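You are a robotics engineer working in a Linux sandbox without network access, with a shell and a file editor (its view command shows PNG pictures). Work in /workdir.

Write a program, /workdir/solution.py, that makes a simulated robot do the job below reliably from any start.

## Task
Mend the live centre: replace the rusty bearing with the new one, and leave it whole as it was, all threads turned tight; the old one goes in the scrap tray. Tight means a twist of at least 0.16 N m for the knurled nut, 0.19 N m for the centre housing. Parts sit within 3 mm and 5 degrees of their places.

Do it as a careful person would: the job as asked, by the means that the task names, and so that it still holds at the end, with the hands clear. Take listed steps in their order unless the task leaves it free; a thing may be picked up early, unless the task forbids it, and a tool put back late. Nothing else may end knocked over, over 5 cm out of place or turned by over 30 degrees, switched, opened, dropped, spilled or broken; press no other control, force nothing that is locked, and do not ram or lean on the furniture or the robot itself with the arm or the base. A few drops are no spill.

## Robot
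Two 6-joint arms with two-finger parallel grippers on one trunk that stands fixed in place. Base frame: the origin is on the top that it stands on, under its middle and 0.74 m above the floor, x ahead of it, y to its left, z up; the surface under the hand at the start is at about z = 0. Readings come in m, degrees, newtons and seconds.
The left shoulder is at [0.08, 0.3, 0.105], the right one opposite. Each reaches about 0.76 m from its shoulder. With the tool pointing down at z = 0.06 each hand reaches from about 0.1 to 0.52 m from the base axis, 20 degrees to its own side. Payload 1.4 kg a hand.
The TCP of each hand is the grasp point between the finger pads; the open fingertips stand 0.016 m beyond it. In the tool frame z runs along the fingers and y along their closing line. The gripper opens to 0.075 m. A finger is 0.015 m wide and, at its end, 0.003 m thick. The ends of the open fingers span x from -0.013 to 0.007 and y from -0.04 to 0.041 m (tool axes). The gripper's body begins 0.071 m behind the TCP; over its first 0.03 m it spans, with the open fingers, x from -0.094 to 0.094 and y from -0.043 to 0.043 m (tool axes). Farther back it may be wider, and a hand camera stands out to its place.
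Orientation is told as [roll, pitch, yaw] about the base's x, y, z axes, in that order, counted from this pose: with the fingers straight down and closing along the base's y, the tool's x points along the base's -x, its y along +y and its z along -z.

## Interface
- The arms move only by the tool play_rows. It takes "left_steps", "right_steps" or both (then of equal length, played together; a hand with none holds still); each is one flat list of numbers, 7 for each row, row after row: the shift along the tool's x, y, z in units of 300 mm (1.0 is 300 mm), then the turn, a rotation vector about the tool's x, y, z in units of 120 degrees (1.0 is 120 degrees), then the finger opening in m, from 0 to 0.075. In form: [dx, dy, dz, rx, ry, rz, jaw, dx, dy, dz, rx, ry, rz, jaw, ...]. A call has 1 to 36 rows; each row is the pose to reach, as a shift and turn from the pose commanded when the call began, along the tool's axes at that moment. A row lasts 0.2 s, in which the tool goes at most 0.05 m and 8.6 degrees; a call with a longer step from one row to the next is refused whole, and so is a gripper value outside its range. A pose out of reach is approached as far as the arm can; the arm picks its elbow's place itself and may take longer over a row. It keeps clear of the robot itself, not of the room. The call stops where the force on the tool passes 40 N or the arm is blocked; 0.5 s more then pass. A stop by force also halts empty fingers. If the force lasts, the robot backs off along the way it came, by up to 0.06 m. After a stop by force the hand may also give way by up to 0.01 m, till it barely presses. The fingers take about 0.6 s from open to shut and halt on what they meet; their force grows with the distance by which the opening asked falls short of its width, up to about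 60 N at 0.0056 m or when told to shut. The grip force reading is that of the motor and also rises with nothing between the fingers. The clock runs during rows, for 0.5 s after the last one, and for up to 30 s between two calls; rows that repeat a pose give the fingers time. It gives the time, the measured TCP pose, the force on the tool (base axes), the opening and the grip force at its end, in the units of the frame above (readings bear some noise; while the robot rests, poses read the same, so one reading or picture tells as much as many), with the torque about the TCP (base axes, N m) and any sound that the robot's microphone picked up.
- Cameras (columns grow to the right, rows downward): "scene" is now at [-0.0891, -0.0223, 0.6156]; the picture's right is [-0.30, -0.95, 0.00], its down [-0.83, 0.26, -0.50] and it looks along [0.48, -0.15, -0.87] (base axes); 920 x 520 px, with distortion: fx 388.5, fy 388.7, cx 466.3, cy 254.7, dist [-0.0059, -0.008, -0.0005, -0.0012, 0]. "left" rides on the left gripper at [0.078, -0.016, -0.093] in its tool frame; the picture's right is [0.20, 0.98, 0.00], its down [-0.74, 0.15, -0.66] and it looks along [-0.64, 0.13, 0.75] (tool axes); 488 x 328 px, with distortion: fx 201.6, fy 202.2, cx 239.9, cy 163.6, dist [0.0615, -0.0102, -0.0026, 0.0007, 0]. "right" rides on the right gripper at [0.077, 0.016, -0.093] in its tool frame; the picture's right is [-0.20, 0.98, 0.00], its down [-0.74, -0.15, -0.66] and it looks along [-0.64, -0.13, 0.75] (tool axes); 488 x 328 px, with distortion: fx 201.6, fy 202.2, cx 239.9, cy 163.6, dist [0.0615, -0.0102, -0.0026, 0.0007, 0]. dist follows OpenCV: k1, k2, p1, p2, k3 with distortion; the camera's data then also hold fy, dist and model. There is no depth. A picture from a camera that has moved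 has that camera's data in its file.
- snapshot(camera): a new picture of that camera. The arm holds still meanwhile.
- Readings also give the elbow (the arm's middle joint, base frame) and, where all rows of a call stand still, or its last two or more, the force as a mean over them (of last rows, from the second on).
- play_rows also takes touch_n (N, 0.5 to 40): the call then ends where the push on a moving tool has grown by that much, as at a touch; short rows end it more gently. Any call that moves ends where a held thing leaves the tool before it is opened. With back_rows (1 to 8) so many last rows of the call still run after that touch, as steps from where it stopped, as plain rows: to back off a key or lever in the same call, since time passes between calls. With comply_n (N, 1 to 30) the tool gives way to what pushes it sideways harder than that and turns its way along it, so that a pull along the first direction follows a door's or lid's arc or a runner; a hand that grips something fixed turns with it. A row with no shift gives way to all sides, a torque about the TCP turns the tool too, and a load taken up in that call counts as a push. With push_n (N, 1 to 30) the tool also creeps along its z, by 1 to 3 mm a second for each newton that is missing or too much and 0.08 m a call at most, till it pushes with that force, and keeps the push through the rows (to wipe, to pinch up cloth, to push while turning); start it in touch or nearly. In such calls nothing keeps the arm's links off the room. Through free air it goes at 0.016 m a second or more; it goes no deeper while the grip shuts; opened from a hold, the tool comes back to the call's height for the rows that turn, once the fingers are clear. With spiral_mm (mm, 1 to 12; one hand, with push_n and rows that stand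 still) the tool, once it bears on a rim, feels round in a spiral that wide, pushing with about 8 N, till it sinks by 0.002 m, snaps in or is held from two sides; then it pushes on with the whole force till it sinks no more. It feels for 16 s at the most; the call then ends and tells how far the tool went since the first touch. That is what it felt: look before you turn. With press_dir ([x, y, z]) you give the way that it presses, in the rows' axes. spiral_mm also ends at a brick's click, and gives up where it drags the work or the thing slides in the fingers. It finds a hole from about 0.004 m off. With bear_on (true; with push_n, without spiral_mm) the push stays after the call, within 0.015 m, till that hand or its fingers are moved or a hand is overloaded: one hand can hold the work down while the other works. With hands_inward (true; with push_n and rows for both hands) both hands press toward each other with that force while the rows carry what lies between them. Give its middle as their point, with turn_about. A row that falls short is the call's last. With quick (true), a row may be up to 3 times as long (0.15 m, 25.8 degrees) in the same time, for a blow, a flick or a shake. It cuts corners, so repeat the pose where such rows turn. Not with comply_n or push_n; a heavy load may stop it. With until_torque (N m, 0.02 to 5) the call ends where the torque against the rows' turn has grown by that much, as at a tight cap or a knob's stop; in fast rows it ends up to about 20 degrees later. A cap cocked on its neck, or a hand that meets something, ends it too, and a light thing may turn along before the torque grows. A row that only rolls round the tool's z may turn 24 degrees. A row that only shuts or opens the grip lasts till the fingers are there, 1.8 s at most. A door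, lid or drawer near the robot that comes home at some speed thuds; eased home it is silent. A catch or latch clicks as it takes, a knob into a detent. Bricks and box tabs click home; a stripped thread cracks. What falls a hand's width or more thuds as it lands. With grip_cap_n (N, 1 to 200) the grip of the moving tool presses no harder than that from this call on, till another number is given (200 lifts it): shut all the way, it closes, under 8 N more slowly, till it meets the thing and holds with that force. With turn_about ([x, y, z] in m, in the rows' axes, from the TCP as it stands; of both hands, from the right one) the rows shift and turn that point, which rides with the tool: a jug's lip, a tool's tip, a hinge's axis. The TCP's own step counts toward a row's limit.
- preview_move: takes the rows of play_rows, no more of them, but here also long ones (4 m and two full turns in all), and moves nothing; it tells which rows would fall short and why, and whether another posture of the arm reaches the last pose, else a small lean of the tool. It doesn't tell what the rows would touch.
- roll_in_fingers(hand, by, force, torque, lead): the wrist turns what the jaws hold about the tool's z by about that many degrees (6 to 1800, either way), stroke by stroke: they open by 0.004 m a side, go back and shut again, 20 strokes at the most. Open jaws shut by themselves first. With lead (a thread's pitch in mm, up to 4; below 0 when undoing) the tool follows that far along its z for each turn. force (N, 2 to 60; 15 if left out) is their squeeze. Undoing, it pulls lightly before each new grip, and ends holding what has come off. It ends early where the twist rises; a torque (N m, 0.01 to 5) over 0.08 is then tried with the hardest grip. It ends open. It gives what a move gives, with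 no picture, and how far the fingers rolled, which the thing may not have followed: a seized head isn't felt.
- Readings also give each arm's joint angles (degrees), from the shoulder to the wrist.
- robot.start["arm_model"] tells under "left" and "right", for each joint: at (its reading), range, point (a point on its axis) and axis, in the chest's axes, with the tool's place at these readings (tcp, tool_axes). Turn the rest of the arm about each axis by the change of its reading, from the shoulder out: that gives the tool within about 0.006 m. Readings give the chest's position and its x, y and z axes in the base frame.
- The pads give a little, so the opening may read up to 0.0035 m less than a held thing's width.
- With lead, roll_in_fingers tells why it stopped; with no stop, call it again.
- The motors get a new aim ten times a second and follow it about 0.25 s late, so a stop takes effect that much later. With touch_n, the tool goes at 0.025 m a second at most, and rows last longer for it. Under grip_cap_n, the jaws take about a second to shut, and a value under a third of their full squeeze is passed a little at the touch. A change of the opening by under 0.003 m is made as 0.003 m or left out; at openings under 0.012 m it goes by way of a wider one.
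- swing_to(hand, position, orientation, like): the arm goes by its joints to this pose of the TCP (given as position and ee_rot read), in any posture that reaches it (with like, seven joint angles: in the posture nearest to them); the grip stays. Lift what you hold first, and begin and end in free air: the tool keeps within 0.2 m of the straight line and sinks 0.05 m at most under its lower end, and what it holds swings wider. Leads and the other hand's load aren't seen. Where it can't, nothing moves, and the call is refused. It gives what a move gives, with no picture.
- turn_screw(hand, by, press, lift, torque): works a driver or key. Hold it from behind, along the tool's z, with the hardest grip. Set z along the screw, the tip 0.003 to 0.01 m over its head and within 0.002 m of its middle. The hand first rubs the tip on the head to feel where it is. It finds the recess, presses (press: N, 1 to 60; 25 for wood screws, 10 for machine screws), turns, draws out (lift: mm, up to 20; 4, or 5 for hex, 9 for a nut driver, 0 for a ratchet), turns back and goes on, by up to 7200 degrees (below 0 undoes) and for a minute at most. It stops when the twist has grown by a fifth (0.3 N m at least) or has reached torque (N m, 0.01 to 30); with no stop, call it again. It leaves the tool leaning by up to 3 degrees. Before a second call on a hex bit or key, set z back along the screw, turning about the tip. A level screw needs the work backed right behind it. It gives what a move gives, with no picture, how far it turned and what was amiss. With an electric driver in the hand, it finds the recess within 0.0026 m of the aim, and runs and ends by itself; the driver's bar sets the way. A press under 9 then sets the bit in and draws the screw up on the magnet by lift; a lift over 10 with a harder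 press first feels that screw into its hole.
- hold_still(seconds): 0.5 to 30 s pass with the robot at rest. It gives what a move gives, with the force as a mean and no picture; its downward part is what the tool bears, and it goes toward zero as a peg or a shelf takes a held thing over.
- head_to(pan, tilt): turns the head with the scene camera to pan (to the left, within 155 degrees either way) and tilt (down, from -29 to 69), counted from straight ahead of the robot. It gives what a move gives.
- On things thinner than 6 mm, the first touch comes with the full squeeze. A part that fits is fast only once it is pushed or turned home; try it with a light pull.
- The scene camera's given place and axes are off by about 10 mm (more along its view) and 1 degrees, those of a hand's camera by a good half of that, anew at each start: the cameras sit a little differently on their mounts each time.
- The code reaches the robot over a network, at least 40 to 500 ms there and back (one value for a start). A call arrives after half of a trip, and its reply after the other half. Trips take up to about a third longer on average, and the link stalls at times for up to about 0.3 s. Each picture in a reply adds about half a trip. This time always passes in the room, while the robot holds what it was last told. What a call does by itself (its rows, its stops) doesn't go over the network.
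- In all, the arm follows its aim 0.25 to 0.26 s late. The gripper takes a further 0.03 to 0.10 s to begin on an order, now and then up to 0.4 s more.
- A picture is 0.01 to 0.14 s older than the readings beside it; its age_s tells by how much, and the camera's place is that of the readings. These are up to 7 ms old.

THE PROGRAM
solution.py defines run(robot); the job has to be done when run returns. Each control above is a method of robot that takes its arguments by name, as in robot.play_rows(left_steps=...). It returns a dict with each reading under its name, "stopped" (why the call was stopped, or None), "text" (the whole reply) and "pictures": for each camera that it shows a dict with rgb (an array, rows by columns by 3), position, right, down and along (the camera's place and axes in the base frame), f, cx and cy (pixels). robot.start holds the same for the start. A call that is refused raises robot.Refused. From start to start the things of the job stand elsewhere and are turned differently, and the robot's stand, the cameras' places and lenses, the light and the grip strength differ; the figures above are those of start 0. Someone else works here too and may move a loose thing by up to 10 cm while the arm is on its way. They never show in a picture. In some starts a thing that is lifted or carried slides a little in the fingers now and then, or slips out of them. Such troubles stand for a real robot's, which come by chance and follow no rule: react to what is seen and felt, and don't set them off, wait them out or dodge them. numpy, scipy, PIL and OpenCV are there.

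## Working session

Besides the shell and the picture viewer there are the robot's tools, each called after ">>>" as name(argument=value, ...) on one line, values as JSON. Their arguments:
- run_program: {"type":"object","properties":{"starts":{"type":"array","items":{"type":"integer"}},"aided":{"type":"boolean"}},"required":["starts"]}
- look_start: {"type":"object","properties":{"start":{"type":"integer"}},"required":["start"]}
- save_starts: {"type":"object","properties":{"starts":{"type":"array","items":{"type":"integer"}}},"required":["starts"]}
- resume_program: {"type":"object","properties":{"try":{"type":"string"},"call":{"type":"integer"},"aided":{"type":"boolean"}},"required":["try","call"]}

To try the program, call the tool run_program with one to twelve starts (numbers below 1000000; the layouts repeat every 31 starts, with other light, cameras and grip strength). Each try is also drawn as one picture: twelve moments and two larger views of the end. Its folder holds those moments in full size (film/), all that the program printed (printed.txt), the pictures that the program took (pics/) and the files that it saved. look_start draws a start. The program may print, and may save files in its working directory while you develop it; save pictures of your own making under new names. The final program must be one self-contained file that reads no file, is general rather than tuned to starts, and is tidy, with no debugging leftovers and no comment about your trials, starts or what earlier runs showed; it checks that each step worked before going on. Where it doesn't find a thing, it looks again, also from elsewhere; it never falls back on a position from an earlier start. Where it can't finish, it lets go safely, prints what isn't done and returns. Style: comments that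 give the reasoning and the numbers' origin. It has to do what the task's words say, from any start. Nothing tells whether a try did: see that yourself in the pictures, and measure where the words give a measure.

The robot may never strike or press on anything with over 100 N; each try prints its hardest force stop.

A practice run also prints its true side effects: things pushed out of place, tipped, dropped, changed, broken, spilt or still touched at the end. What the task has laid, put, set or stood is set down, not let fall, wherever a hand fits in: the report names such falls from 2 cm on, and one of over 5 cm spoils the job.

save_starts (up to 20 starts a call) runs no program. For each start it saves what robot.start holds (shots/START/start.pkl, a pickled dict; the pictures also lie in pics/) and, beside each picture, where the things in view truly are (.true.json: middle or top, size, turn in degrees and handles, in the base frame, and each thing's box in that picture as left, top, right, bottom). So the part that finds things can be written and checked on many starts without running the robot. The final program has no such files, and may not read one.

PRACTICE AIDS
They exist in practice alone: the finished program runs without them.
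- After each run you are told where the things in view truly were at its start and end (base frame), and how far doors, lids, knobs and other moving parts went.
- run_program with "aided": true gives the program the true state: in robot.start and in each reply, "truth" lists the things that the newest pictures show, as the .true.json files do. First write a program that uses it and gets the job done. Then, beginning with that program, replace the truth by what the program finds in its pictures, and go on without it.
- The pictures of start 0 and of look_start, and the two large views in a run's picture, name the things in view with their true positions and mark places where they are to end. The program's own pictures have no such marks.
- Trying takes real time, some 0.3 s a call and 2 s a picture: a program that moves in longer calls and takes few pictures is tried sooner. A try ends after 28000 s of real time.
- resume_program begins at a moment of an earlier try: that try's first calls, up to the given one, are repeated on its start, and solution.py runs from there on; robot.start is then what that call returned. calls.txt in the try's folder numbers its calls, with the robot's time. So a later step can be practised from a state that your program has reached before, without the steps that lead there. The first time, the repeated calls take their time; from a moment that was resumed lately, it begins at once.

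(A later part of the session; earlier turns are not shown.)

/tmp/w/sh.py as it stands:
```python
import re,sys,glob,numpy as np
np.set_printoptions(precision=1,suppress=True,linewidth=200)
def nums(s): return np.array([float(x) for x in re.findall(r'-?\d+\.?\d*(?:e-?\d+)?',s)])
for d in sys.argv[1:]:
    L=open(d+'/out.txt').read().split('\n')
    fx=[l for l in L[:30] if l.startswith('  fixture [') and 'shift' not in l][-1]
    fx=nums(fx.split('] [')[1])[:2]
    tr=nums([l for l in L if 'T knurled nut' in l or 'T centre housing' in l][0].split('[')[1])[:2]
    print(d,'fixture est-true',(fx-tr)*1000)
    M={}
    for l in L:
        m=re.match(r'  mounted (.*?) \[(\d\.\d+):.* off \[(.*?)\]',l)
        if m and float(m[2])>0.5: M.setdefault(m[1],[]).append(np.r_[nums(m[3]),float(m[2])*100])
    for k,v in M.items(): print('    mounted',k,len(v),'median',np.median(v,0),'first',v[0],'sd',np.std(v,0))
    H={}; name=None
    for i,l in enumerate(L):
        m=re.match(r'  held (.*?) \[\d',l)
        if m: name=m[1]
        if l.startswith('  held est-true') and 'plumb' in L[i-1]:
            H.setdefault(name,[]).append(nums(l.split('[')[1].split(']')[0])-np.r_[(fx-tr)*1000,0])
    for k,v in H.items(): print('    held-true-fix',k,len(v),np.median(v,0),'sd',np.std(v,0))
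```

```bash
cd /workdir; rm -rf /tmp/w/src_030; cp -r dev/src /tmp/w/src_030; tail -qn1 runs/030_*/out.txt; sed -n 1,110p runs/030_start68/out.txt | cut -c1-230
```

```text
END sim 834.9 calls 499 real 1074 cpu 26
END sim 788.3 calls 428 real 982 cpu 21
END sim 859.2 calls 410 real 1040 cpu 22
END sim 387.5 calls 231 real 539 cpu 17
END sim 731.5 calls 435 real 941 cpu 22
END sim 523.5 calls 352 real 734 cpu 55
END sim 1082.8 calls 717 real 1366 cpu 28
END sim 834.3 calls 439 real 1029 cpu 22
END sim 1475.9 calls 999 real 1838 cpu 32
END sim 793.5 calls 471 real 1005 cpu 22
END sim 869.0 calls 489 real 1074 cpu 22
END sim 829.9 calls 507 real 1094 cpu 26
  fingers left [0.98: o0.98 c0.92 t1.00] [-0.0044, -0.0013, -0.0073, -0.0066, -0.0018, -0.0001]
  fingers right [1.00: o1.00 c0.97 t1.00] [-0.0004, 0.0054, -0.0024, -0.0008, -0.0024, -0.0065]
  feet [1.00: o1.00 c0.91 t1.00] [-0.0007, -0.0065, -0.022, 0.0001, -0.005, 0.0079]
  fixture [1.00: o1.00 c1.00 t0.82] [0.2128, -0.1554, -0.0004, 44.8058] 
  leaflet [1.00: o1.00 c0.87 t0.76] [0.3688, -0.0277, 0.0011, -33.9087]
    #1 t=2.4 swing l n=0 p=[300.5, 238.2, 116.6] e=[-1.4, -0.3, -1.2] F=[0.0, -0.1, -0.1] Tz=-0.01 o=0.0749 g=0.0 
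        T new bearing [0.019, -0.16, 0.006] tilt 0 z [0.0, 0.011]
        T centre housing [0.212, -0.156, 0.124] tilt 0 z [0.046, 0.202]
        T scrap tray [0.453, -0.382, 0.013] tilt 0 z [0.0, 0.025]
        T leaflet [0.378, -0.011, 0.133] tilt 0 z [0.0, 0.265]
    #2 t=5.4 play_ l n=9 p=[264.5, 248.7, 412.6] e=[0.1, -65.7, -14.5] F=[-0.4, -1.6, -2.3] Tz=0.07 o=0.0401 g=0.1 
    #3 t=6.2 swing r n=0 p=[400.6, -292.2, 122.6] e=[1.2, 0.1, -0.3] F=[0.4, -0.5, 0.1] Tz=0.02 o=0.0749 g=0.1 
    #4 t=8.8 play_ r n=9 p=[274.0, -290.7, 408.6] e=[0.3, -65.7, 1.6] F=[-0.5, 0.3, -1.5] Tz=0.02 o=0.0401 g=0.0 
    #5 t=10.5 head_ r n=0 p=[274.0, -290.7, 409.0] e=[0.3, -65.8, 1.7] F=[-0.4, 0.7, -2.3] Tz=0.02 o=0.0401 g=0.0 
    #6 snapshot scene
  feet [1.00: o1.00 c0.92 t1.00] [-0.0008, -0.0051, -0.0204, 0.0017, -0.0042, 0.0069]
  fixture [0.97: o0.97 c1.00 t0.79] [0.2129, -0.1556, -0.0, 45.1026] 
  leaflet [0.98: o0.98 c0.73 t0.85] [0.3778, -0.0321, -0.0015, -33.3255]
  tray [1.00: o1.00 c0.98 t0.94] [0.4506, -0.3819, 0.0049, 137.0236]
  spy new bearing [1.00: o1.00 c0.97 t0.99] [0.0189, -0.1594, 0.0002, 0.0] tint [-0.14 -0.83 -0.12]
  stance yaw_rel -10 tilt 10 room 33
    #7 t=14.6 play_ r n=8 p=[134.1, -207.7, 171.7] e=[0.1, -10.0, 33.7] F=[0.5, -0.9, 0.4] Tz=-0.03 o=0.0401 g=0.1 
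    #8 snapshot right
  fixture [0.97: o0.97 c0.99 t0.94]  [ 0.09  0.67  0.43  1.05  1.39 -0.63  6.78  2.33  3.6  -0.24 -0.79] shift [ 6.51 -2.92  2.08  0.4  -0.88]
=== centre housing: park
  stance yaw_rel 0 tilt 35 room 43
    #9 t=17.2 play_ r n=6 p=[213.4, -150.7, 234.2] e=[2.0, -18.6, 42.5] F=[-2.3, -0.8, -3.3] Tz=-0.04 o=0.06 g=0.0 
  swing (np.int64(240), np.int64(-120), np.int64(120), 0)
    #10 t=19.0 play_ r n=6 p=[208.7, -152.3, 158.6] e=[1.7, -1.4, 42.6] F=[0.0, -0.7, 1.8] Tz=0.03 o=0.06 g=0.1 
    #11 snapshot right
  fixture [1.00: o1.00 c0.99 t0.98]  [ 0.24  0.59  0.39  0.64  1.44 -0.69  5.56  1.66  2.75 -0.25 -0.81] shift [-0.21  0.83 -0.75  0.22  0.53]
  swing (np.int64(220), np.int64(-110), np.int64(110), 0)
    #12 t=21.7 play_ r n=8 p=[211.0, -154.2, 161.1] e=[1.1, 1.8, -67.1] F=[2.1, 0.8, 1.3] Tz=0.06 o=0.042 g=0.0 
  wound off [ 0.32 -1.15  0.73]
    #13 t=23.1 play_ r n=3 p=[211.3, -154.2, 160.8] e=[0.9, 1.8, -67.4] F=[-2.0, -0.6, 0.6] Tz=0.0 o=0.023 g=52.2 
    #14 t=25.9 play_ r n=11 p=[208.5, -155.2, 160.0] e=[-1.7, -2.3, 150.3] F=[1.3, 1.4, 0.4] Tz=-0.09 o=0.0228 g=52.3 
  stroke turned 0.60 by 218 
    #15 t=29.5 play_ r n=14 p=[210.3, -152.8, 163.1] e=[0.9, 2.1, -66.8] F=[1.8, 0.7, 1.4] Tz=0.05 o=0.0418 g=0.1 
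  wound off [-0.7   0.61  1.59]
    #16 t=30.9 play_ r n=3 p=[210.8, -152.6, 162.7] e=[0.2, 2.0, -67.2] F=[-3.2, -1.7, -0.2] Tz=-0.05 o=0.0228 g=51.6 
    #17 t=33.7 play_ r n=11 p=[209.9, -155.7, 161.4] e=[-2.0, -2.0, 150.6] F=[1.4, 2.1, 1.6] Tz=-0.09 o=0.0228 g=52.2 
        T centre housing [0.212, -0.156, 0.126] tilt 0 z [0.048, 0.204]
  stroke turned 1.19 by 218 
    #18 t=37.3 play_ r n=14 p=[210.6, -152.2, 163.8] e=[1.2, 2.3, -67.2] F=[2.0, 0.7, 1.3] Tz=0.03 o=0.0418 g=0.1 
  wound off [0.31 0.47 1.21]
    #19 t=38.8 play_ r n=3 p=[210.7, -152.6, 162.5] e=[0.4, 2.2, -66.7] F=[-2.8, -2.1, 0.8] Tz=-0.08 o=0.023 g=51.8 
    #20 t=41.6 play_ r n=11 p=[208.7, -155.2, 161.2] e=[-2.0, -2.1, 150.6] F=[2.4, 1.3, 1.0] Tz=-0.1 o=0.023 g=52.0 
  stroke turned 1.79 by 218 
    #21 t=45.2 play_ r n=14 p=[210.2, -152.7, 164.2] e=[1.0, 2.1, -67.0] F=[2.4, 1.2, 0.8] Tz=0.03 o=0.042 g=0.1 
  wound off [-0.75  0.57  0.9 ]
    #22 t=46.6 play_ r n=3 p=[210.5, -152.2, 163.8] e=[0.4, 2.0, -67.4] F=[-2.9, -2.0, -0.2] Tz=0.03 o=0.0228 g=52.1 
    #23 t=49.4 play_ r n=11 p=[209.3, -155.6, 162.8] e=[-2.1, -2.3, 150.5] F=[1.4, 1.1, 2.6] Tz=-0.07 o=0.0228 g=52.1 
        T centre housing [0.212, -0.156, 0.128] tilt 0 z [0.05, 0.206]
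  stroke turned 2.38 by 218 
    #24 t=53.0 play_ r n=14 p=[210.4, -153.2, 164.7] e=[1.1, 2.1, -67.2] F=[2.6, 1.0, 1.8] Tz=0.01 o=0.042 g=0.0 
  wound off [-0.59  0.22  0.57]
    #25 t=54.4 play_ r n=3 p=[210.8, -152.9, 164.4] e=[1.0, 2.1, -67.6] F=[-1.2, -1.9, 1.4] Tz=0.0 o=0.0228 g=52.1 
    #26 t=57.2 play_ r n=11 p=[208.9, -154.8, 163.7] e=[-2.0, -2.2, 150.6] F=[2.6, 1.7, 2.4] Tz=-0.09 o=0.0228 g=52.0 
  stroke turned 2.98 by 218 
    #27 t=60.6 play_ r n=13 p=[211.8, -154.1, 166.0] e=[1.6, 1.8, -54.8] F=[0.7, 1.8, 1.7] Tz=0.06 o=0.0418 g=0.0 
  wound off [0.04 0.21 1.07]
    #28 t=62.0 play_ r n=3 p=[212.3, -153.7, 165.0] e=[1.0, 1.8, -55.3] F=[-2.0, -1.1, 0.2] Tz=0.03 o=0.0228 g=52.1 
    #29 t=64.8 play_ r n=11 p=[207.0, -156.6, 163.6] e=[-1.7, -2.3, 150.6] F=[1.1, 1.4, 0.1] Tz=-0.06 o=0.0228 g=52.4 
  stroke turned 3.55 by 206 
    #30 t=66.3 play_ r n=3 p=[207.0, -155.9, 162.5] e=[-1.0, -2.4, 151.9] F=[-1.5, -0.8, -2.5] Tz=0.02 o=0.0499 g=0.0 
    #31 t=69.1 play_ r n=11 p=[208.1, -155.8, 161.7] e=[2.0, -0.9, 43.0] F=[-2.8, -1.9, -2.0] Tz=0.02 o=0.0499 g=0.0 
    #32 t=70.7 play_ r n=5 p=[208.8, -154.5, 173.8] e=[3.1, -36.5, 40.9] F=[1.4, -0.1, 1.9] Tz=0.06 o=0.0499 g=0.2 
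    #33 snapshot right
  mounted centre housing [0.89: o0.89 c0.88 t0.83] [0.2135, -0.1539, 0.0512, 0.0] off [0.54 1.7  0.23] tint [-1.27 -0.1  -0.02]
    #34 t=72.1 play_ r n=3 p=[209.3, -150.4, 167.9] e=[2.7, -34.9, 42.1] F=[-0.3, -0.7, 1.6] Tz=-0.03 o=0.0499 g=0.0 
    #35 t=73.3 play_ r n=3 p=[209.7, -152.8, 172.9] e=[2.6, -36.5, 41.9] F=[0.8, 1.5, 2.5] Tz=-0.04 o=0.0499 g=0.0 
    #36 t=74.7 play_ r n=3 p=[210.0, -153.2, 172.8] e=[2.4, -36.5, 42.0] F=[0.3, 1.5, 2.0] Tz=-0.03 o=0.0221 g=52.5 
    #37 t=76.3 play_ r n=5 p=[218.5, -141.8, 201.3] e=[0.6, -41.7, 58.5] F=[-3.1, -0.2, -0.6] Tz=-0.02 o=0.0185 g=51.9 
PRINT Centre housing: it slid in the fingers; trying again.
=== centre housing: park
    #38 snapshot right
  held centre housing [0.34: o0.34 c0.38 t0.37] [-0.0024, 0.0011, -0.0039, -0.0054, -0.3188, -0.0] tint [-0.7   0.16  0.03]
  held centre housing [0.74: o0.76 c0.64 t0.37] [-0.023, 0.0018, -0.0149, 0.0028, 0.0491, -0.0] tint [-0.39  0.12  0.03]
  grasp [95.41  1.83 98.05] level at 37.9
  held est-true mm [ 1.22  0.96 11.8 ] tilt est 2.1 true 0
  housing spot [0.07 0.11 0.  ] 0.02497451663017273 0.05938541054725647
  stance yaw_rel 60 tilt 38 room 31
    #39 t=79.9 play_ r n=13 p=[189.9, -1.3, 222.4] e=[-2.0, -45.9, 103.2] F=[-0.1, 0.6, -0.8] Tz=0.01 o=0.0 g=39.8 ['stopped in row 9 (right hand): the held thing left the tool; the commanded pose is now the measured one']
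PRINT Centre housing: the centre housing slipped out; trying again.
=== centre housing: park
    #40 t=80.7 swing r n=0 p=[193.9, 8.0, 233.2] e=[-4.8, -48.6, 105.7] F=[-0.2, 0.8, -0.8] Tz=0.01 o=0.0 g=40.0 
    #41 t=82.3 play_ r n=3 p=[190.4, -2.2, 221.1] e=[0.8, -45.8, 101.2] F=[-2.4, -1.1, -3.0] Tz=-0.02 o=0.0552 g=0.1 
    #42 t=83.4 head_ r n=0 p=[190.5, -2.1, 221.0] e=[0.9, -45.8, 101.1] F=[-1.1, -1.2, -2.9] Tz=-0.01 o=0.0552 g=0.0 
    #43 snapshot scene
  feet [0.98: o0.98 c0.92 t1.00] [-0.0008, -0.005, -0.0204, 0.0018, -0.0042, 0.0069]
  watch [0.33: o0.33 c0.28 t0.22] [0.2034, -0.008, 0.0002, 0.0]
  spy centre housing [0.39: o0.39 c0.42 t0.76] [0.1464, -0.1279, 0.0, 0.0] tint [-0.92 -0.17 -0.04]
  stance yaw_rel 15 tilt 35 room 33
    #44 t=85.8 play_ r n=6 p=[193.0, -1.1, 191.8] e=[2.0, -17.1, 79.0] F=[-1.2, -2.4, -2.9] Tz=0.03 o=0.0602 g=0.1 
    #45 snapshot right
  loose centre housing [0.18: o0.18 c0.20 t0.32] [0.1921, -0.0034, -0.0007, 0.0] off [-6.01 -1.15 -0.71] tint [-0.29 -0.03 -0.01]
PRINT Looking for the centre housing.
    #46 snapshot right
  spy centre housing [0.31: o0.31 c0.45 t0.91] [0.0825, 0.2214, 0.0006, 0.0] tint [-1.04 -0.19 -0.05]
    #47 t=89.2 play_ r n=10 p=[259.2, -247.6, 413.0] e=[5.2, -66.8, 10.9] F=[-1.0, 1.1, -1.4] Tz=0.04 o=0.0403 g=0.1 
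    #48 t=90.3 head_ r n=0 p=[259.2, -247.6, 413.2] e=[5.3, -66.8, 10.8] F=[0.1, 0.8, -0.8] Tz=0.03 o=0.0403 g=0.0 
    #49 snapshot scene
  feet [0.98: o0.98 c0.92 t1.00] [-0.0008, -0.005, -0.0204, 0.0018, -0.0042, 0.0069]
  spy centre housing [0.43: o0.43 c0.44 t0.72] [0.1463, -0.1279, 0.0, 0.0] tint [-0.8  -0.17 -0.04]
  stance yaw_rel 30 tilt 0 room 33
    #50 t=93.3 play_ r n=9 p=[193.2, -66.7, 155.5] e=[1.5, -2.5, 88.3] F=[0.0, -1.4, 0.8] Tz=-0.03 o=0.0403 g=0.1 
    #51 snapshot right
  spy centre housing [0.32: o0.32 c0.40 t0.81] [-0.0007, -0.0019, 0.0001, 0.0] tint [-1.18 -0.17 -0.06]
  stance yaw_rel 110 tilt 0 room 5
    #52 t=96.3 play_ r n=9 p=[191.4, 71.5, 161.9] e=[-5.0, -2.2, 178.9] F=[-1.3, -3.2, -1.8] Tz=0.02 o=0.0403 g=0.4 
```

```bash
cd /workdir; for s in 62 65 70 77; do echo "=========== $s"; grep -n -B7 -A9 "slipped out\|slid in" runs/030_start$s/out.txt | grep -v "fixture \[\|feet \[" | cut -c1-215; done | head -150
```

```text
=========== 62
684-    #313 t=510.8 play_ r n=3 p=[244.9, 2.3, 20.5] e=[1.5, 3.5, 59.5] F=[0.4, -0.2, 5.7] Tz=-0.01 o=0.0305 g=35.2 
685-    #314 t=512.1 play_ r n=3 p=[244.1, 0.5, 44.8] e=[1.0, 4.4, 59.3] F=[-0.6, -1.1, -2.3] Tz=0.06 o=0.0305 g=35.3 
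686-        T red bearing [0.237, 0.013, 0.028] tilt 1 z [0.023, 0.032]
687-=== red bearing: mount
688-  stance yaw_rel -20 tilt 0 room 41
689-    #315 t=514.4 play_ r n=8 p=[188.8, -103.7, 180.8] e=[0.9, -2.7, 49.5] F=[1.6, 0.9, 1.9] Tz=0.04 o=0.0 g=15.2 ['heard: thud', 'stopped in row 6 (right hand): the held thing left the tool; the commanded pose i
690-        T red bearing [0.215, 0.007, 0.005] tilt 0 z [0.0, 0.009]
691:PRINT Red bearing: the red bearing slipped out; trying again.
692-=== red bearing: mount
693-    #316 t=515.2 swing r n=0 p=[188.2, -103.3, 181.1] e=[1.1, -2.7, 49.5] F=[0.3, -0.8, 0.3] Tz=-0.03 o=0.0 g=45.8 
694-    #317 t=516.8 play_ r n=3 p=[188.5, -103.1, 180.9] e=[0.3, -3.1, 49.5] F=[1.9, 1.3, 2.2] Tz=0.01 o=0.0551 g=0.1 
695-    #318 t=517.9 head_ r n=0 p=[188.5, -103.1, 180.9] e=[0.3, -3.0, 49.5] F=[1.9, 1.1, 1.3] Tz=0.05 o=0.0551 g=0.1 
696-    #319 snapshot scene
698-  watch [0.56: o0.56 c0.38 t0.78] [-0.0561, -0.1515, -0.0003, 0.0]
699-  stance yaw_rel -10 tilt 10 room 29
700-    #320 t=521.1 play_ r n=9 p=[275.1, -246.7, 398.0] e=[-5.7, -61.7, 21.9] F=[-0.4, 1.5, -0.7] Tz=-0.07 o=0.0404 g=0.1 
=========== 65
401-    #191 t=347.1 play_ r n=3 p=[253.7, -70.3, 47.1] e=[-1.0, 2.6, 7.2] F=[-0.1, 0.1, -2.2] Tz=-0.06 o=0.0339 g=31.9 
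402-        T rusty bearing [0.252, -0.061, 0.035] tilt 1 z [0.029, 0.041]
403-=== rusty bearing: scrap
404-  stance yaw_rel -35 tilt -1 room 31
405-    #192 t=349.3 play_ r n=6 p=[199.3, -245.0, 126.7] e=[-1.4, 2.5, -16.1] F=[2.3, 0.5, 1.3] Tz=0.0 o=0.0045 g=0.2 ['stopped in row 6 (right hand): the held thing left the tool; the commanded pose is now the mea
406-        T rusty bearing [0.172, -0.296, 0.022] tilt 118 z [-0.003, 0.046]
407-        T scrap tray [0.2, -0.242, 0.013] tilt 0 z [0.0, 0.025]
408:PRINT Rusty bearing: the rusty bearing slipped out; trying again.
409-=== rusty bearing: scrap
410-    #193 t=350.2 swing r n=0 p=[199.5, -244.2, 126.7] e=[-1.2, 2.5, -16.1] F=[-0.4, -0.7, -0.2] Tz=-0.02 o=0.0 g=26.2 
411-    #194 t=351.9 play_ r n=3 p=[197.1, -247.1, 127.0] e=[-1.1, 2.0, -15.8] F=[1.4, 1.2, 0.2] Tz=0.03 o=0.0547 g=0.1 
412-    #195 t=353.0 head_ r n=0 p=[197.0, -247.4, 127.0] e=[-1.1, 2.0, -15.8] F=[1.3, 1.8, 0.9] Tz=-0.03 o=0.0547 g=0.0 
413-    #196 snapshot scene
415-  watch [0.90: o0.90 c0.81 t0.82] [0.2501, 0.3997, 0.0, 0.0]
416-  stance yaw_rel -10 tilt 0 room -12
417-PRINT Rusty bearing: the hand has no room there; trying again.
=========== 70
849-    #385 t=726.9 play_ l n=3 p=[238.1, 418.4, 121.1] e=[1.3, -36.5, 51.6] F=[1.9, 1.1, 1.0] Tz=0.0 o=0.0224 g=55.8 
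850-    #386 t=728.9 play_ l n=6 p=[244.3, 421.8, 165.0] e=[1.0, -37.7, 52.3] F=[-1.1, 0.5, -8.0] Tz=-0.07 o=0.0224 g=56.0 
851-        T centre housing [0.243, 0.418, 0.121] tilt 1 z [0.043, 0.2]
852-=== centre housing: mount
853-  stance yaw_rel 0 tilt 35 room 11
854-    #387 t=730.9 play_ l n=11 p=[256.9, 375.3, 262.1] e=[-0.6, -47.0, 28.3] F=[-0.3, -0.1, -1.7] Tz=0.05 o=0.0 g=38.5 ['stopped in row 4 (left hand): the held thing left the tool; the commanded pose is now the m
855-        T centre housing [0.245, 0.416, 0.079] tilt 2 z [0.0, 0.157]
856:PRINT Centre housing: the centre housing slipped out; trying again.
857-=== centre housing: mount
858-    #388 t=732.0 swing l n=0 p=[267.8, 379.7, 276.6] e=[-1.5, -51.5, 29.1] F=[0.3, 0.3, -1.9] Tz=-0.04 o=0.0 g=37.9 
859-        T centre housing [0.244, 0.418, 0.078] tilt 0 z [0.0, 0.156]
860-    #389 t=733.6 play_ l n=3 p=[259.5, 375.0, 260.9] e=[2.1, -46.5, 26.2] F=[-1.0, 1.5, 1.6] Tz=-0.04 o=0.0554 g=0.2 
861-    #390 t=734.9 head_ r n=0 p=[277.1, -245.8, 417.3] e=[4.5, -66.9, 8.5] F=[0.2, -0.2, -0.6] Tz=0.0 o=0.0402 g=0.1 
862-    #391 snapshot scene
864-  watch [0.06: o0.06 c0.09 t0.44] [0.2567, 0.3966, -0.0003, 0.0]
865-  spy centre housing [0.98: o0.98 c0.88 t0.85] [0.2433, 0.4169, 0.0001, 0.0] tint [-1.26 -0.09 -0.02]
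=========== 77
346-    #165 snapshot right
348-    #166 t=296.6 play_ r n=3 p=[133.0, -112.4, 82.5] e=[0.9, 0.7, 63.7] F=[0.6, -0.9, 0.2] Tz=0.04 o=0.0245 g=35.0 
349-    #167 t=298.4 play_ r n=6 p=[133.7, -112.6, 89.7] e=[1.7, 0.8, 63.3] F=[0.6, 0.2, -2.6] Tz=0.05 o=0.0245 g=35.5 
350-        T brass sleeve [0.14, -0.11, 0.077] tilt 0 z [0.07, 0.084]
351-    #168 t=300.4 play_ r n=6 p=[135.0, -112.8, 153.4] e=[1.9, 1.0, 63.9] F=[-1.5, -2.0, -1.6] Tz=0.01 o=0.0 g=45.9 ['stopped in row 5 (right hand): the held thing left the tool; the commanded pose is now the mea
352-        T brass sleeve [0.14, -0.11, 0.07] tilt 0 z [0.063, 0.077]
353:PRINT Brass spacer: the brass spacer slipped out; trying again.
354-=== brass spacer: park
355-    #169 t=301.2 swing r n=0 p=[135.2, -112.3, 153.2] e=[1.8, 0.9, 64.0] F=[-0.4, 0.3, 0.6] Tz=-0.01 o=0.0 g=46.3 
356-    #170 t=302.8 play_ r n=3 p=[134.8, -114.7, 153.5] e=[1.5, 1.5, 63.6] F=[0.6, 0.7, -0.9] Tz=0.03 o=0.055 g=0.0 
357-    #171 t=303.8 play_ r n=2 p=[134.9, -115.6, 158.4] e=[1.5, 1.6, 63.5] F=[-1.6, -1.2, -2.2] Tz=0.06 o=0.055 g=0.0 
358-    #172 t=304.9 head_ r n=0 p=[134.8, -115.8, 158.6] e=[1.5, 1.7, 63.5] F=[-1.0, -2.6, -1.8] Tz=0.04 o=0.055 g=0.1 
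359-    #173 snapshot scene
361-  stance yaw_rel 5 tilt 0 room 29
362-    #174 t=306.6 play_ r n=3 p=[134.1, -111.2, 156.7] e=[1.4, 0.1, 68.8] F=[1.1, 2.4, 1.6] Tz=-0.05 o=0.05 g=0.1 
--
586-    #275 t=456.0 play_ r n=3 p=[171.9, 76.8, 19.7] e=[1.9, -0.5, 74.7] F=[0.0, -1.2, 4.5] Tz=-0.07 o=0.0302 g=34.1 
587-    #276 t=457.2 play_ r n=3 p=[172.3, 75.3, 44.6] e=[1.5, 0.5, 74.8] F=[0.4, 0.1, -2.0] Tz=-0.01 o=0.0302 g=34.1 
588-        T thrust race [0.179, 0.076, 0.029] tilt 1 z [0.023, 0.036]
589-=== thrust race: mount
590-  stance yaw_rel 5 tilt 0 room 41
591-    #277 t=460.1 play_ r n=8 p=[158.1, -17.8, 177.8] e=[1.6, -4.8, 71.1] F=[0.1, -0.1, -0.6] Tz=-0.02 o=0.0 g=45.7 ['heard: thud', 'stopped in row 5 (right hand): the held thing left the tool; the commanded pose
592-        T thrust race [0.285, 0.072, 0.006] tilt 180 z [0.0, 0.012]
593:PRINT Thrust race: the thrust race slipped out; trying again.
594-=== thrust race: mount
595-    #278 t=460.9 swing r n=0 p=[158.1, -17.7, 177.8] e=[1.6, -4.8, 71.1] F=[-0.2, -0.1, -0.2] Tz=0.02 o=0.0 g=45.2 
596-    #279 t=462.6 play_ r n=3 p=[158.2, -17.7, 177.8] e=[2.0, -4.8, 71.3] F=[-0.6, 0.7, 0.1] Tz=-0.03 o=0.0555 g=0.0 
597-    #280 t=463.7 head_ r n=0 p=[158.2, -17.7, 177.8] e=[2.0, -4.8, 71.3] F=[-0.9, 1.1, 0.4] Tz=-0.02 o=0.0555 g=0.0 
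598-    #281 snapshot scene
600-  stance yaw_rel 45 tilt 0 room 16
601-    #282 t=466.2 play_ r n=6 p=[157.5, -17.5, 43.4] e=[1.3, -1.1, 112.1] F=[0.6, 0.4, 1.9] Tz=-0.05 o=0.0505 g=0.0 
602-    #283 snapshot right
--
715-  loose red bearing [1.00: o1.00 c0.99 t0.84] [0.2535, -0.0749, 0.0013, 0.0] off [-0.38  0.74 -0.24] tint [-0.48  0.49 -0.38]
716-    #329 t=530.0 play_ r n=5 p=[250.1, -77.2, 22.2] e=[0.3, -1.2, 125.8] F=[-1.1, 1.4, 1.8] Tz=-0.06 o=0.0503 g=0.0 
717-    #330 t=531.5 play_ r n=4 p=[249.8, -78.7, 15.5] e=[0.3, -1.2, 125.2] F=[-2.2, 0.7, 10.1] Tz=0.13 o=0.05 g=0.0 
718-  touch: over 1.4 depth 5 side [ 0.39 -0.19]
719-    #331 t=533.3 play_ r n=3 p=[250.3, -78.4, 16.4] e=[0.5, -0.9, 125.0] F=[-2.5, -1.5, 0.2] Tz=0.01 o=0.0305 g=35.2 
720-    #332 t=534.8 play_ r n=3 p=[251.8, -79.3, 47.7] e=[0.3, -1.0, 125.4] F=[-0.1, 0.9, -1.0] Tz=-0.03 o=0.014 g=0.1 ['stopped in row 3 (right hand): the held thing left the tool; the commanded pose is now the me
721-        T red bearing [0.26, -0.072, 0.005] tilt 0 z [0.0, 0.009]
722:PRINT Red bearing: the red bearing slipped out; trying again.
723-=== red bearing: mount
724-    #333 t=535.6 swing r n=0 p=[251.5, -79.0, 47.2] e=[0.4, -1.1, 125.5] F=[0.8, 0.3, 0.1] Tz=0.0 o=0.0003 g=0.1 
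725-    #334 t=537.0 play_ r n=3 p=[250.6, -80.1, 46.3] e=[1.0, -0.8, 125.5] F=[-1.2, -1.3, 0.1] Tz=0.02 o=0.0545 g=0.1 
726-    #335 t=538.0 play_ r n=2 p=[250.7, -81.6, 58.7] e=[0.5, -0.7, 125.5] F=[-0.4, 0.2, -2.2] Tz=0.0 o=0.0545 g=0.0 
727-    #336 t=539.1 head_ r n=0 p=[250.5, -81.9, 58.9] e=[0.6, -0.7, 125.5] F=[-0.4, 0.0, -1.3] Tz=-0.02 o=0.0545 g=0.0 
728-    #337 snapshot scene
730-  stance yaw_rel 90 tilt 0 room 27
731-    #338 t=540.9 play_ r n=4 p=[251.4, -76.0, 45.7] e=[-0.5, -1.8, 135.2] F=[2.4, 2.7, 1.3] Tz=-0.01 o=0.0505 g=0.0 
--
936-    #434 t=711.7 play_ r n=7 p=[315.9, -522.0, 118.8] e=[2.6, -35.1, -34.9] F=[2.8, -1.0, 1.4] Tz=-0.05 o=0.0602 g=0.0 
937-    #435 t=712.9 play_ r n=3 p=[316.5, -522.2, 114.1] e=[3.2, -34.7, -35.8] F=[0.6, 0.7, 2.4] Tz=0.02 o=0.0602 g=0.0 
938-    #436 snapshot right
939-  loose centre housing [0.64: o0.64 c0.81 t0.89] [0.3159, -0.5253, 0.001, 0.0] off [ 0.32 -0.14  0.81] tint [-1.08 -0.06 -0.02]
940-    #437 t=714.7 play_ r n=3 p=[317.3, -521.2, 113.8] e=[2.7, -34.7, -35.5] F=[-1.6, -0.6, 5.4] Tz=0.09 o=0.0225 g=59.8 
941-    #438 t=716.4 play_ r n=6 p=[331.5, -532.5, 196.9] e=[0.9, -44.2, -34.4] F=[-0.6, 0.1, -2.2] Tz=0.04 o=0.0 g=45.0 ['stopped in row 6 (right hand): the held thing left the tool; the commanded pose is now the m
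942-        T centre housing [0.319, -0.526, 0.078] tilt 0 z [0.0, 0.156]
943:PRINT Centre housing: the centre housing slipped out; trying again.
944-=== centre housing: mount
945-    #439 t=717.2 swing r n=0 p=[342.2, -542.7, 215.1] e=[-0.2, -49.2, -33.5] F=[-0.1, -0.1, -2.1] Tz=0.0 o=0.0 g=45.6 
946-    #440 t=718.8 play_ r n=3 p=[331.3, -532.7, 193.9] e=[4.3, -43.5, -37.1] F=[0.8, -0.2, 0.9] Tz=-0.03 o=0.0545 g=0.1 
947-    #441 t=719.9 head_ r n=0 p=[331.2, -532.6, 193.7] e=[4.3, -43.5, -37.1] F=[0.9, -0.4, 0.5] Tz=0.01 o=0.0545 g=0.1 
948-    #442 snapshot scene
950-  stance yaw_rel 35 tilt 35 room 72
951-    #443 t=722.1 play_ r n=6 p=[345.6, -544.3, 187.3] e=[1.5, -15.0, -9.8] F=[-4.4, 1.8, -2.1] Tz=-0.02 o=0.0605 g=0.0 
952-    #444 snapshot right
```

```bash
cd /workdir; for s in 62 63 64 65 67 69 70 72 73 75 77; do echo "== $s"; grep -A5 "before unloading" runs/030_start$s/out.txt | grep "unload\|T centre" | cut -c1-100 | tr '\n' ' '; echo; done
```

```text
== 62
  before unloading [-1.08 -0.82 10.76]         T centre housing [-0.027, -0.122, 0.079] tilt 2 z [0.0, 0.158]   unloaded [ 2.8  -2.58  9.98]         T centre housing [-0.028, -0.12, 0.108] tilt 2 z [0.029, 0.187]   before unloading [-0.21 -1.1   7.41]   unloaded [ 1.4  -0.58  3.92]         T centre housing [-0.056, -0.152, 0.078] tilt 0 z [0.0, 0.156] 
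== 63
  before unloading [1.69 2.85 6.3 ]         T centre housing [0.178, 0.505, 0.078] tilt 1 z [0.0, 0.157]   unloaded [-2.57  0.76  3.25] 
== 64
  before unloading [-0.64 -1.66  8.81]         T centre housing [0.135, -0.578, 0.079] tilt 2 z [0.0, 0.158]   unloaded [-2.27  0.55  5.  ]         T centre housing [0.135, -0.575, 0.078] tilt 0 z [0.0, 0.156] 
== 65
  before unloading [-1.07  1.16  8.3 ]         T centre housing [0.252, 0.402, 0.079] tilt 2 z [0.0, 0.158]   unloaded [-2.81  0.31  2.43]         T centre housing [0.251, 0.4, 0.078] tilt 0 z [0.0, 0.156] 
== 67
  before unloading [1.74 0.64 6.28]         T centre housing [0.387, -0.523, 0.079] tilt 2 z [0.0, 0.158]   unloaded [1.04 0.59 4.61]         T centre housing [0.384, -0.521, 0.078] tilt 0 z [0.0, 0.156] 
== 69
  before unloading [ 2.39 -2.34  5.16]         T centre housing [0.237, -0.478, 0.078] tilt 1 z [0.0, 0.157]   unloaded [-1.49 -0.97  4.92] 
== 70
  before unloading [0.99 1.26 3.86]         T centre housing [0.24, 0.417, 0.079] tilt 2 z [0.0, 0.158]   unloaded [-0.69 -0.42  1.82]         T centre housing [0.239, 0.414, 0.078] tilt 0 z [0.0, 0.156] 
== 72
  before unloading [-2.64  2.83  3.44]   unloaded [-1.76  3.55  2.04]         T centre housing [0.099, -0.668, 0.078] tilt 0 z [0.0, 0.156]   before unloading [-1.46  1.1   4.46]   unloaded [-0.74  0.99  3.67]         T centre housing [0.098, -0.663, 0.078] tilt 0 z [0.0, 0.156] 
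== 73
  before unloading [-0.71 -0.46  7.51]         T centre housing [0.326, -0.417, 0.079] tilt 3 z [0.0, 0.158]   unloaded [-2.68  1.34  3.42]         T centre housing [0.322, -0.416, 0.078] tilt 0 z [0.0, 0.156] 
== 75
  before unloading [ 5.35 -3.64  8.46]   unloaded [ 3.78 -4.15  8.63]         T centre housing [0.39, -0.509, 0.078] tilt 0 z [0.0, 0.156] 
== 77
  before unloading [ 1.49 -1.13  4.58]   unloaded [ 2.03 -0.12  4.93]         T centre housing [0.311, -0.519, 0.078] tilt 0 z [0.0, 0.156] 
```

```bash
cd /workdir; python3 /tmp/w/sh.py runs/030_start{62,63,64,67,69,70,72,73,75,77} | grep -v "est-true mm"
```

```text
runs/030_start62 fixture est-true [0.8 0. ]
    mounted centre housing 1 median [ 0.2 -1.4  1.2 83. ] first [ 0.2 -1.4  1.2 83. ] sd [0. 0. 0. 0.]
    mounted knurled nut 2 median [ 0.7 -0.4 -0.2 82. ] first [ 0.5 -0.6 -0.1 76. ] sd [0.2 0.2 0.1 6. ]
    held-true-fix new bearing 1 [ 2.5  0.1 -0.6] sd [0. 0. 0.]
    held-true-fix distance ring 1 [ 2.4  0.3 -0.3] sd [0. 0. 0.]
    held-true-fix red bearing 1 [ 1.3 -0.1  0.8] sd [0. 0. 0.]
    held-true-fix green seal 1 [ 2.2 -0.2  0.2] sd [0. 0. 0.]
    held-true-fix knurled nut 1 [ 2.7  0.1 -1.2] sd [0. 0. 0.]
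    held-true-fix centre housing 1 [-0.5 -1.4  1.2] sd [0. 0. 0.]
runs/030_start63 fixture est-true [0.5 0.2]
    mounted centre housing 1 median [ 0.3  1.2  2.3 86. ] first [ 0.3  1.2  2.3 86. ] sd [0. 0. 0. 0.]
    mounted knurled nut 2 median [ 0.7 -0.4 -0.2 80.5] first [ 0.8 -0.6 -0.1 85. ] sd [0.1 0.1 0.1 4.5]
    held-true-fix brass spacer 1 [ 0.9 -0.6 -0.4] sd [0. 0. 0.]
    held-true-fix thrust race 1 [ 0.8  0.1 -0.3] sd [0. 0. 0.]
    held-true-fix green seal 1 [ 0.9 -0.4 -0.1] sd [0. 0. 0.]
    held-true-fix knurled nut 1 [ 1.6 -0.8 -0.8] sd [0. 0. 0.]
runs/030_start64 fixture est-true [0.8 0.3]
    mounted centre housing 1 median [ 0.4 -0.2  1.2 78. ] first [ 0.4 -0.2  1.2 78. ] sd [0. 0. 0. 0.]
    mounted knurled nut 2 median [ 0.4 -0.2 -0.6 80.5] first [ 0.3 -0.1 -0.4 79. ] sd [0.1 0.1 0.2 1.5]
    held-true-fix new bearing 1 [ 0.1 -0.9  0.2] sd [0. 0. 0.]
    held-true-fix thrust race 1 [ 1.4  0.3 -0.3] sd [0. 0. 0.]
    held-true-fix red bearing 1 [ 0.9 -0.9  0.5] sd [0. 0. 0.]
    held-true-fix green seal 1 [ 0.6 -0.7  0.1] sd [0. 0. 0.]
    held-true-fix knurled nut 1 [ 0.7  0.1 -0.6] sd [0. 0. 0.]
    held-true-fix centre housing 1 [-1.  -1.   2.2] sd [0. 0. 0.]
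runs/030_start67 fixture est-true [0.4 0. ]
    mounted centre housing 1 median [ 0.8  0.5  1.3 67. ] first [ 0.8  0.5  1.3 67. ] sd [0. 0. 0. 0.]
    mounted knurled nut 2 median [-4.3 -1.9  0.8 68.5] first [-4.1 -1.8  0.9 67. ] sd [0.2 0.  0.1 1.5]
    held-true-fix new bearing 1 [ 1.5 -0.5 -0.7] sd [0. 0. 0.]
    held-true-fix brass spacer 1 [ 1.9  0.1 -1.4] sd [0. 0. 0.]
    held-true-fix thrust race 1 [ 1.6  0.  -0.5] sd [0. 0. 0.]
    held-true-fix distance ring 1 [ 3.3 -0.4 -2. ] sd [0. 0. 0.]
    held-true-fix green seal 1 [ 1.3 -0.2 -1. ] sd [0. 0. 0.]
    held-true-fix knurled nut 2 [ 2.1  0.1 -0.9] sd [1.  0.  0.8]
runs/030_start69 fixture est-true [0.7 0.3]
    mounted centre housing 1 median [ 2.9  0.8  2.1 78. ] first [ 2.9  0.8  2.1 78. ] sd [0. 0. 0. 0.]
    mounted knurled nut 1 median [-3.  -2.   0.7 70. ] first [-3.  -2.   0.7 70. ] sd [0. 0. 0. 0.]
    held-true-fix new bearing 1 [ 2.4  0.7 -0.5] sd [0. 0. 0.]
    held-true-fix brass spacer 3 [ 3.2  1.9 -2. ] sd [0.3 0.2 0.4]
    held-true-fix thrust race 3 [ 2.9  2.  -1. ] sd [0.3 0.3 0.5]
    held-true-fix distance ring 6 [ 3.3  2.2 -1.8] sd [0.4 0.4 0.5]
    held-true-fix green seal 6 [ 2.6  2.  -1.1] sd [0.2 0.2 0.3]
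    held-true-fix knurled nut 17 [ 3.9  2.3 -2.4] sd [0.3 0.4 0.4]
runs/030_start70 fixture est-true [0.5 0. ]
    mounted centre housing 1 median [ 1.2  0.5  0.9 72. ] first [ 1.2  0.5  0.9 72. ] sd [0. 0. 0. 0.]
    mounted knurled nut 2 median [ 0.8 -0.1 -0.6 80.5] first [ 0.9 -0.3 -0.5 76. ] sd [0.1 0.2 0.1 4.5]
    held-true-fix brass spacer 1 [ 1.3  0.2 -0.9] sd [0. 0. 0.]
    held-true-fix thrust race 1 [ 1.6  0.8 -0. ] sd [0. 0. 0.]
    held-true-fix distance ring 1 [ 2.6  0.9 -1.3] sd [0. 0. 0.]
    held-true-fix red bearing 1 [ 1.2  0.4 -0.3] sd [0. 0. 0.]
    held-true-fix green seal 1 [ 1.8  1.2 -0.2] sd [0. 0. 0.]
    held-true-fix knurled nut 2 [ 2.3 -0.1 -0.9] sd [0.3 0.1 0.5]
runs/030_start72 fixture est-true [0.2 0. ]
    mounted centre housing 1 median [-0.1 -0.4  0.5 86. ] first [-0.1 -0.4  0.5 86. ] sd [0. 0. 0. 0.]
    mounted knurled nut 2 median [ 0.  -0.6 -0.9 82. ] first [-0.1 -0.1 -0.1 79. ] sd [0.1 0.5 0.9 3. ]
    held-true-fix new bearing 1 [ 0.8 -2.3  0.1] sd [0. 0. 0.]
    held-true-fix brass spacer 1 [ 0.6 -2.4  0.9] sd [0. 0. 0.]
    held-true-fix thrust race 1 [ 0.4 -1.4  0.7] sd [0. 0. 0.]
    held-true-fix distance ring 1 [ 2.2 -2.  -0.5] sd [0. 0. 0.]
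    held-true-fix red bearing 1 [ 0.1 -1.1  0. ] sd [0. 0. 0.]
    held-true-fix green seal 2 [ 0.4 -1.2  0.5] sd [0.3 0.  0.1]
    held-true-fix knurled nut 1 [ 1.5 -1.9 -0.1] sd [0. 0. 0.]
    held-true-fix centre housing 12 [-2.2  0.5 -1.6] sd [1.1 1.7 2. ]
runs/030_start73 fixture est-true [0.3 0. ]
    mounted centre housing 1 median [-0.5  0.2  1.  78. ] first [-0.5  0.2  1.  78. ] sd [0. 0. 0. 0.]
    mounted knurled nut 2 median [ 1.4  0.6 -1.2 85. ] first [ 1.2  0.6 -0.8 82. ] sd [0.3 0.1 0.5 3. ]
    held-true-fix new bearing 1 [ 1.2 -0.6  1.2] sd [0. 0. 0.]
    held-true-fix brass spacer 1 [ 1.3  0.  -0.1] sd [0. 0. 0.]
    held-true-fix thrust race 1 [2.1 0.1 0. ] sd [0. 0. 0.]
    held-true-fix distance ring 1 [ 2.8  0.7 -2.1] sd [0. 0. 0.]
    held-true-fix red bearing 1 [ 0.7 -0.2  0.4] sd [0. 0. 0.]
    held-true-fix green seal 1 [ 1.6  0.4 -0.5] sd [0. 0. 0.]
    held-true-fix knurled nut 1 [ 3.3  0.3 -1.3] sd [0. 0. 0.]
    held-true-fix centre housing 1 [-0.5 -0.5  2.3] sd [0. 0. 0.]
runs/030_start75 fixture est-true [ 0.8 -0.3]
    mounted centre housing 1 median [-0.9 -1.9  1.2 90. ] first [-0.9 -1.9  1.2 90. ] sd [0. 0. 0. 0.]
    mounted knurled nut 2 median [-2.5 -1.4  0.4 73. ] first [ 0.1 -0.2  0.1 79. ] sd [2.6 1.2 0.2 6. ]
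    held-true-fix new bearing 1 [-1.3 -0.5  0.5] sd [0. 0. 0.]
    held-true-fix brass spacer 1 [-1.  -0.7  0.3] sd [0. 0. 0.]
    held-true-fix thrust race 2 [-1.4  0.4  0.5] sd [1.1 0.5 0.6]
    held-true-fix distance ring 1 [-0.9 -0.2  0.8] sd [0. 0. 0.]
    held-true-fix red bearing 1 [-1.4  0.3  0.6] sd [0. 0. 0.]
    held-true-fix green seal 1 [-2.2 -0.6  1.1] sd [0. 0. 0.]
    held-true-fix knurled nut 4 [-0.2  1.3 -0.8] sd [0.5 0.8 0.3]
    held-true-fix centre housing 2 [ 1.  -5.8  2.7] sd [0.5 0.7 0. ]
runs/030_start77 fixture est-true [ 0.1 -0.2]
    mounted centre housing 1 median [ 1.5  1.1  1.5 74. ] first [ 1.5  1.1  1.5 74. ] sd [0. 0. 0. 0.]
    mounted knurled nut 2 median [ 0.9  0.3 -1.1 83.5] first [ 1.   0.3 -0.8 88. ] sd [0.2 0.  0.3 4.5]
    held-true-fix new bearing 1 [-0.1 -0.9  0.6] sd [0. 0. 0.]
    held-true-fix thrust race 1 [ 1.7 -0.4  0.3] sd [0. 0. 0.]
    held-true-fix distance ring 1 [ 1.8  0.4 -0.1] sd [0. 0. 0.]
    held-true-fix red bearing 1 [ 0.9 -0.4  0.8] sd [0. 0. 0.]
    held-true-fix green seal 1 [ 1.7 -0.2  0.2] sd [0. 0. 0.]
    held-true-fix knurled nut 1 [ 2.3  0.9 -1.4] sd [0. 0. 0.]
    held-true-fix centre housing 1 [ 0.8 -0.4  3.4] sd [0. 0. 0.]
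```

```bash
cd /workdir; for s in 67 69 75 62; do grep -B3 "mounted knurled" runs/030_start$s/out.txt | grep "snapshot\|mounted" | cut -c1-150; done; grep -B3 "held knurled" runs/030_start69/out.txt | grep "snapshot\|held k" | sed -n 1,8p | cut -c1-150; cat dev/viz.py; ls runs/030_start69/views | head -20
```

```text
    #63 snapshot right
  mounted knurled nut [0.67: o0.67 c1.00 t0.78] [0.1863, -0.2118, 0.1159, 0.0] off [-4.11 -1.82  0.86] tint [-1.36 -0.29 -0.07]
    #371 snapshot right
  mounted knurled nut [0.70: o0.70 c0.99 t0.74] [0.1858, -0.2119, 0.1161, 0.0] off [-4.59 -1.92  0.72] tint [-1.36 -0.26 -0.07]
    #51 snapshot right
  mounted knurled nut [0.70: o0.70 c1.00 t0.76] [0.2096, -0.1577, 0.1157, 0.0] off [-3.05 -2.    0.69] tint [-1.32 -0.25 -0.07]
    #55 snapshot right
  mounted knurled nut [0.79: o0.79 c0.96 t0.80] [0.1908, -0.2106, 0.1151, 0.0] off [ 0.05 -0.23  0.14] tint [-1.37 -0.35 -0.09]
    #412 snapshot right
  mounted knurled nut [0.67: o0.67 c0.99 t0.69] [0.1857, -0.2129, 0.116, 0.0] off [-5.06 -2.56  0.59] tint [-1.43 -0.24 -0.06]
    #78 snapshot right
  mounted knurled nut [0.76: o0.76 c0.97 t0.96] [0.1413, -0.1606, 0.1149, -0.0] off [ 0.47 -0.64 -0.05] tint [-1.05 -0.35 -0.08]
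    #430 snapshot right
  mounted knurled nut [0.88: o0.88 c0.97 t0.96] [0.1416, -0.1602, 0.1151, 0.0] off [ 0.84 -0.2  -0.27] tint [-1.03 -0.35 -0.08]
    #85 snapshot right
  held knurled nut [0.90: o0.90 c0.97 t0.60] [0.0035, -0.0006, -0.0031, 0.0006, 0.0175, -0.0] tint [-1.7  -0.29 -0.07]
    #442 snapshot right
  held knurled nut [0.96: o0.96 c1.00 t0.72] [0.0009, -0.0006, -0.0026, 0.0006, 0.022, -0.0] tint [-1.54 -0.3  -0.07]
    #444 snapshot right
  held knurled nut [0.96: o0.96 c0.99 t0.75] [0.0008, -0.0006, -0.0024, 0.0007, 0.0238, -0.0] tint [-1.52 -0.3  -0.08]
    #454 snapshot right
  held knurled nut [0.91: o0.91 c0.99 t0.72] [0.0007, -0.0005, -0.0024, 0.0003, 0.0214, -0.0] tint [-1.57 -0.32 -0.08]
import cv2, numpy as np
def draw(v,k=1,crop=None,only=None):
    im=cv2.resize(v.rgb.clip(0,255).astype(np.uint8),None,fx=k,fy=k,interpolation=cv2.INTER_CUBIC)
    D=getattr(v,'drawn',[]); D=D if only is None else [D[i] for i in only]
    for at,ok in D:
        for a,o in zip(np.round(((at+0.5)*k-0.5)*16).astype(np.int32),ok): cv2.circle(im,(int(a[0]),int(a[1])),int(16*max(0.8,k/3)),(0,255,0) if o else (255,0,255),-1,cv2.LINE_AA,4)
    return im if crop is None else im[int(crop[1]*k):int(crop[3]*k),int(crop[0]*k):int(crop[2]*k)]
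def grid(ims,cols):
    h=max(i.shape[0] for i in ims); w=max(i.shape[1] for i in ims); W=np.zeros((h*((len(ims)+cols-1)//cols),w*cols,3),np.uint8)
    for k,i in enumerate(ims): W[(k//cols)*h:(k//cols)*h+i.shape[0],(k%cols)*w:(k%cols)*w+i.shape[1]]=i
    return W
def save(im,p='/tmp/a.png'): cv2.imwrite(p,im[:,:,::-1])
v000_head.jpg
v006_head.jpg
v008_right.jpg
v011_right.jpg
v033_right.jpg
v041_right.jpg
v048_head.jpg
v051_right.jpg
v085_right.jpg
v091_head.jpg
v094_right.jpg
v099_right.jpg
v105_head.jpg
v108_right.jpg
v113_right.jpg
v119_head.jpg
v122_right.jpg
v128_right.jpg
v135_head.jpg
v138_right.jpg
```

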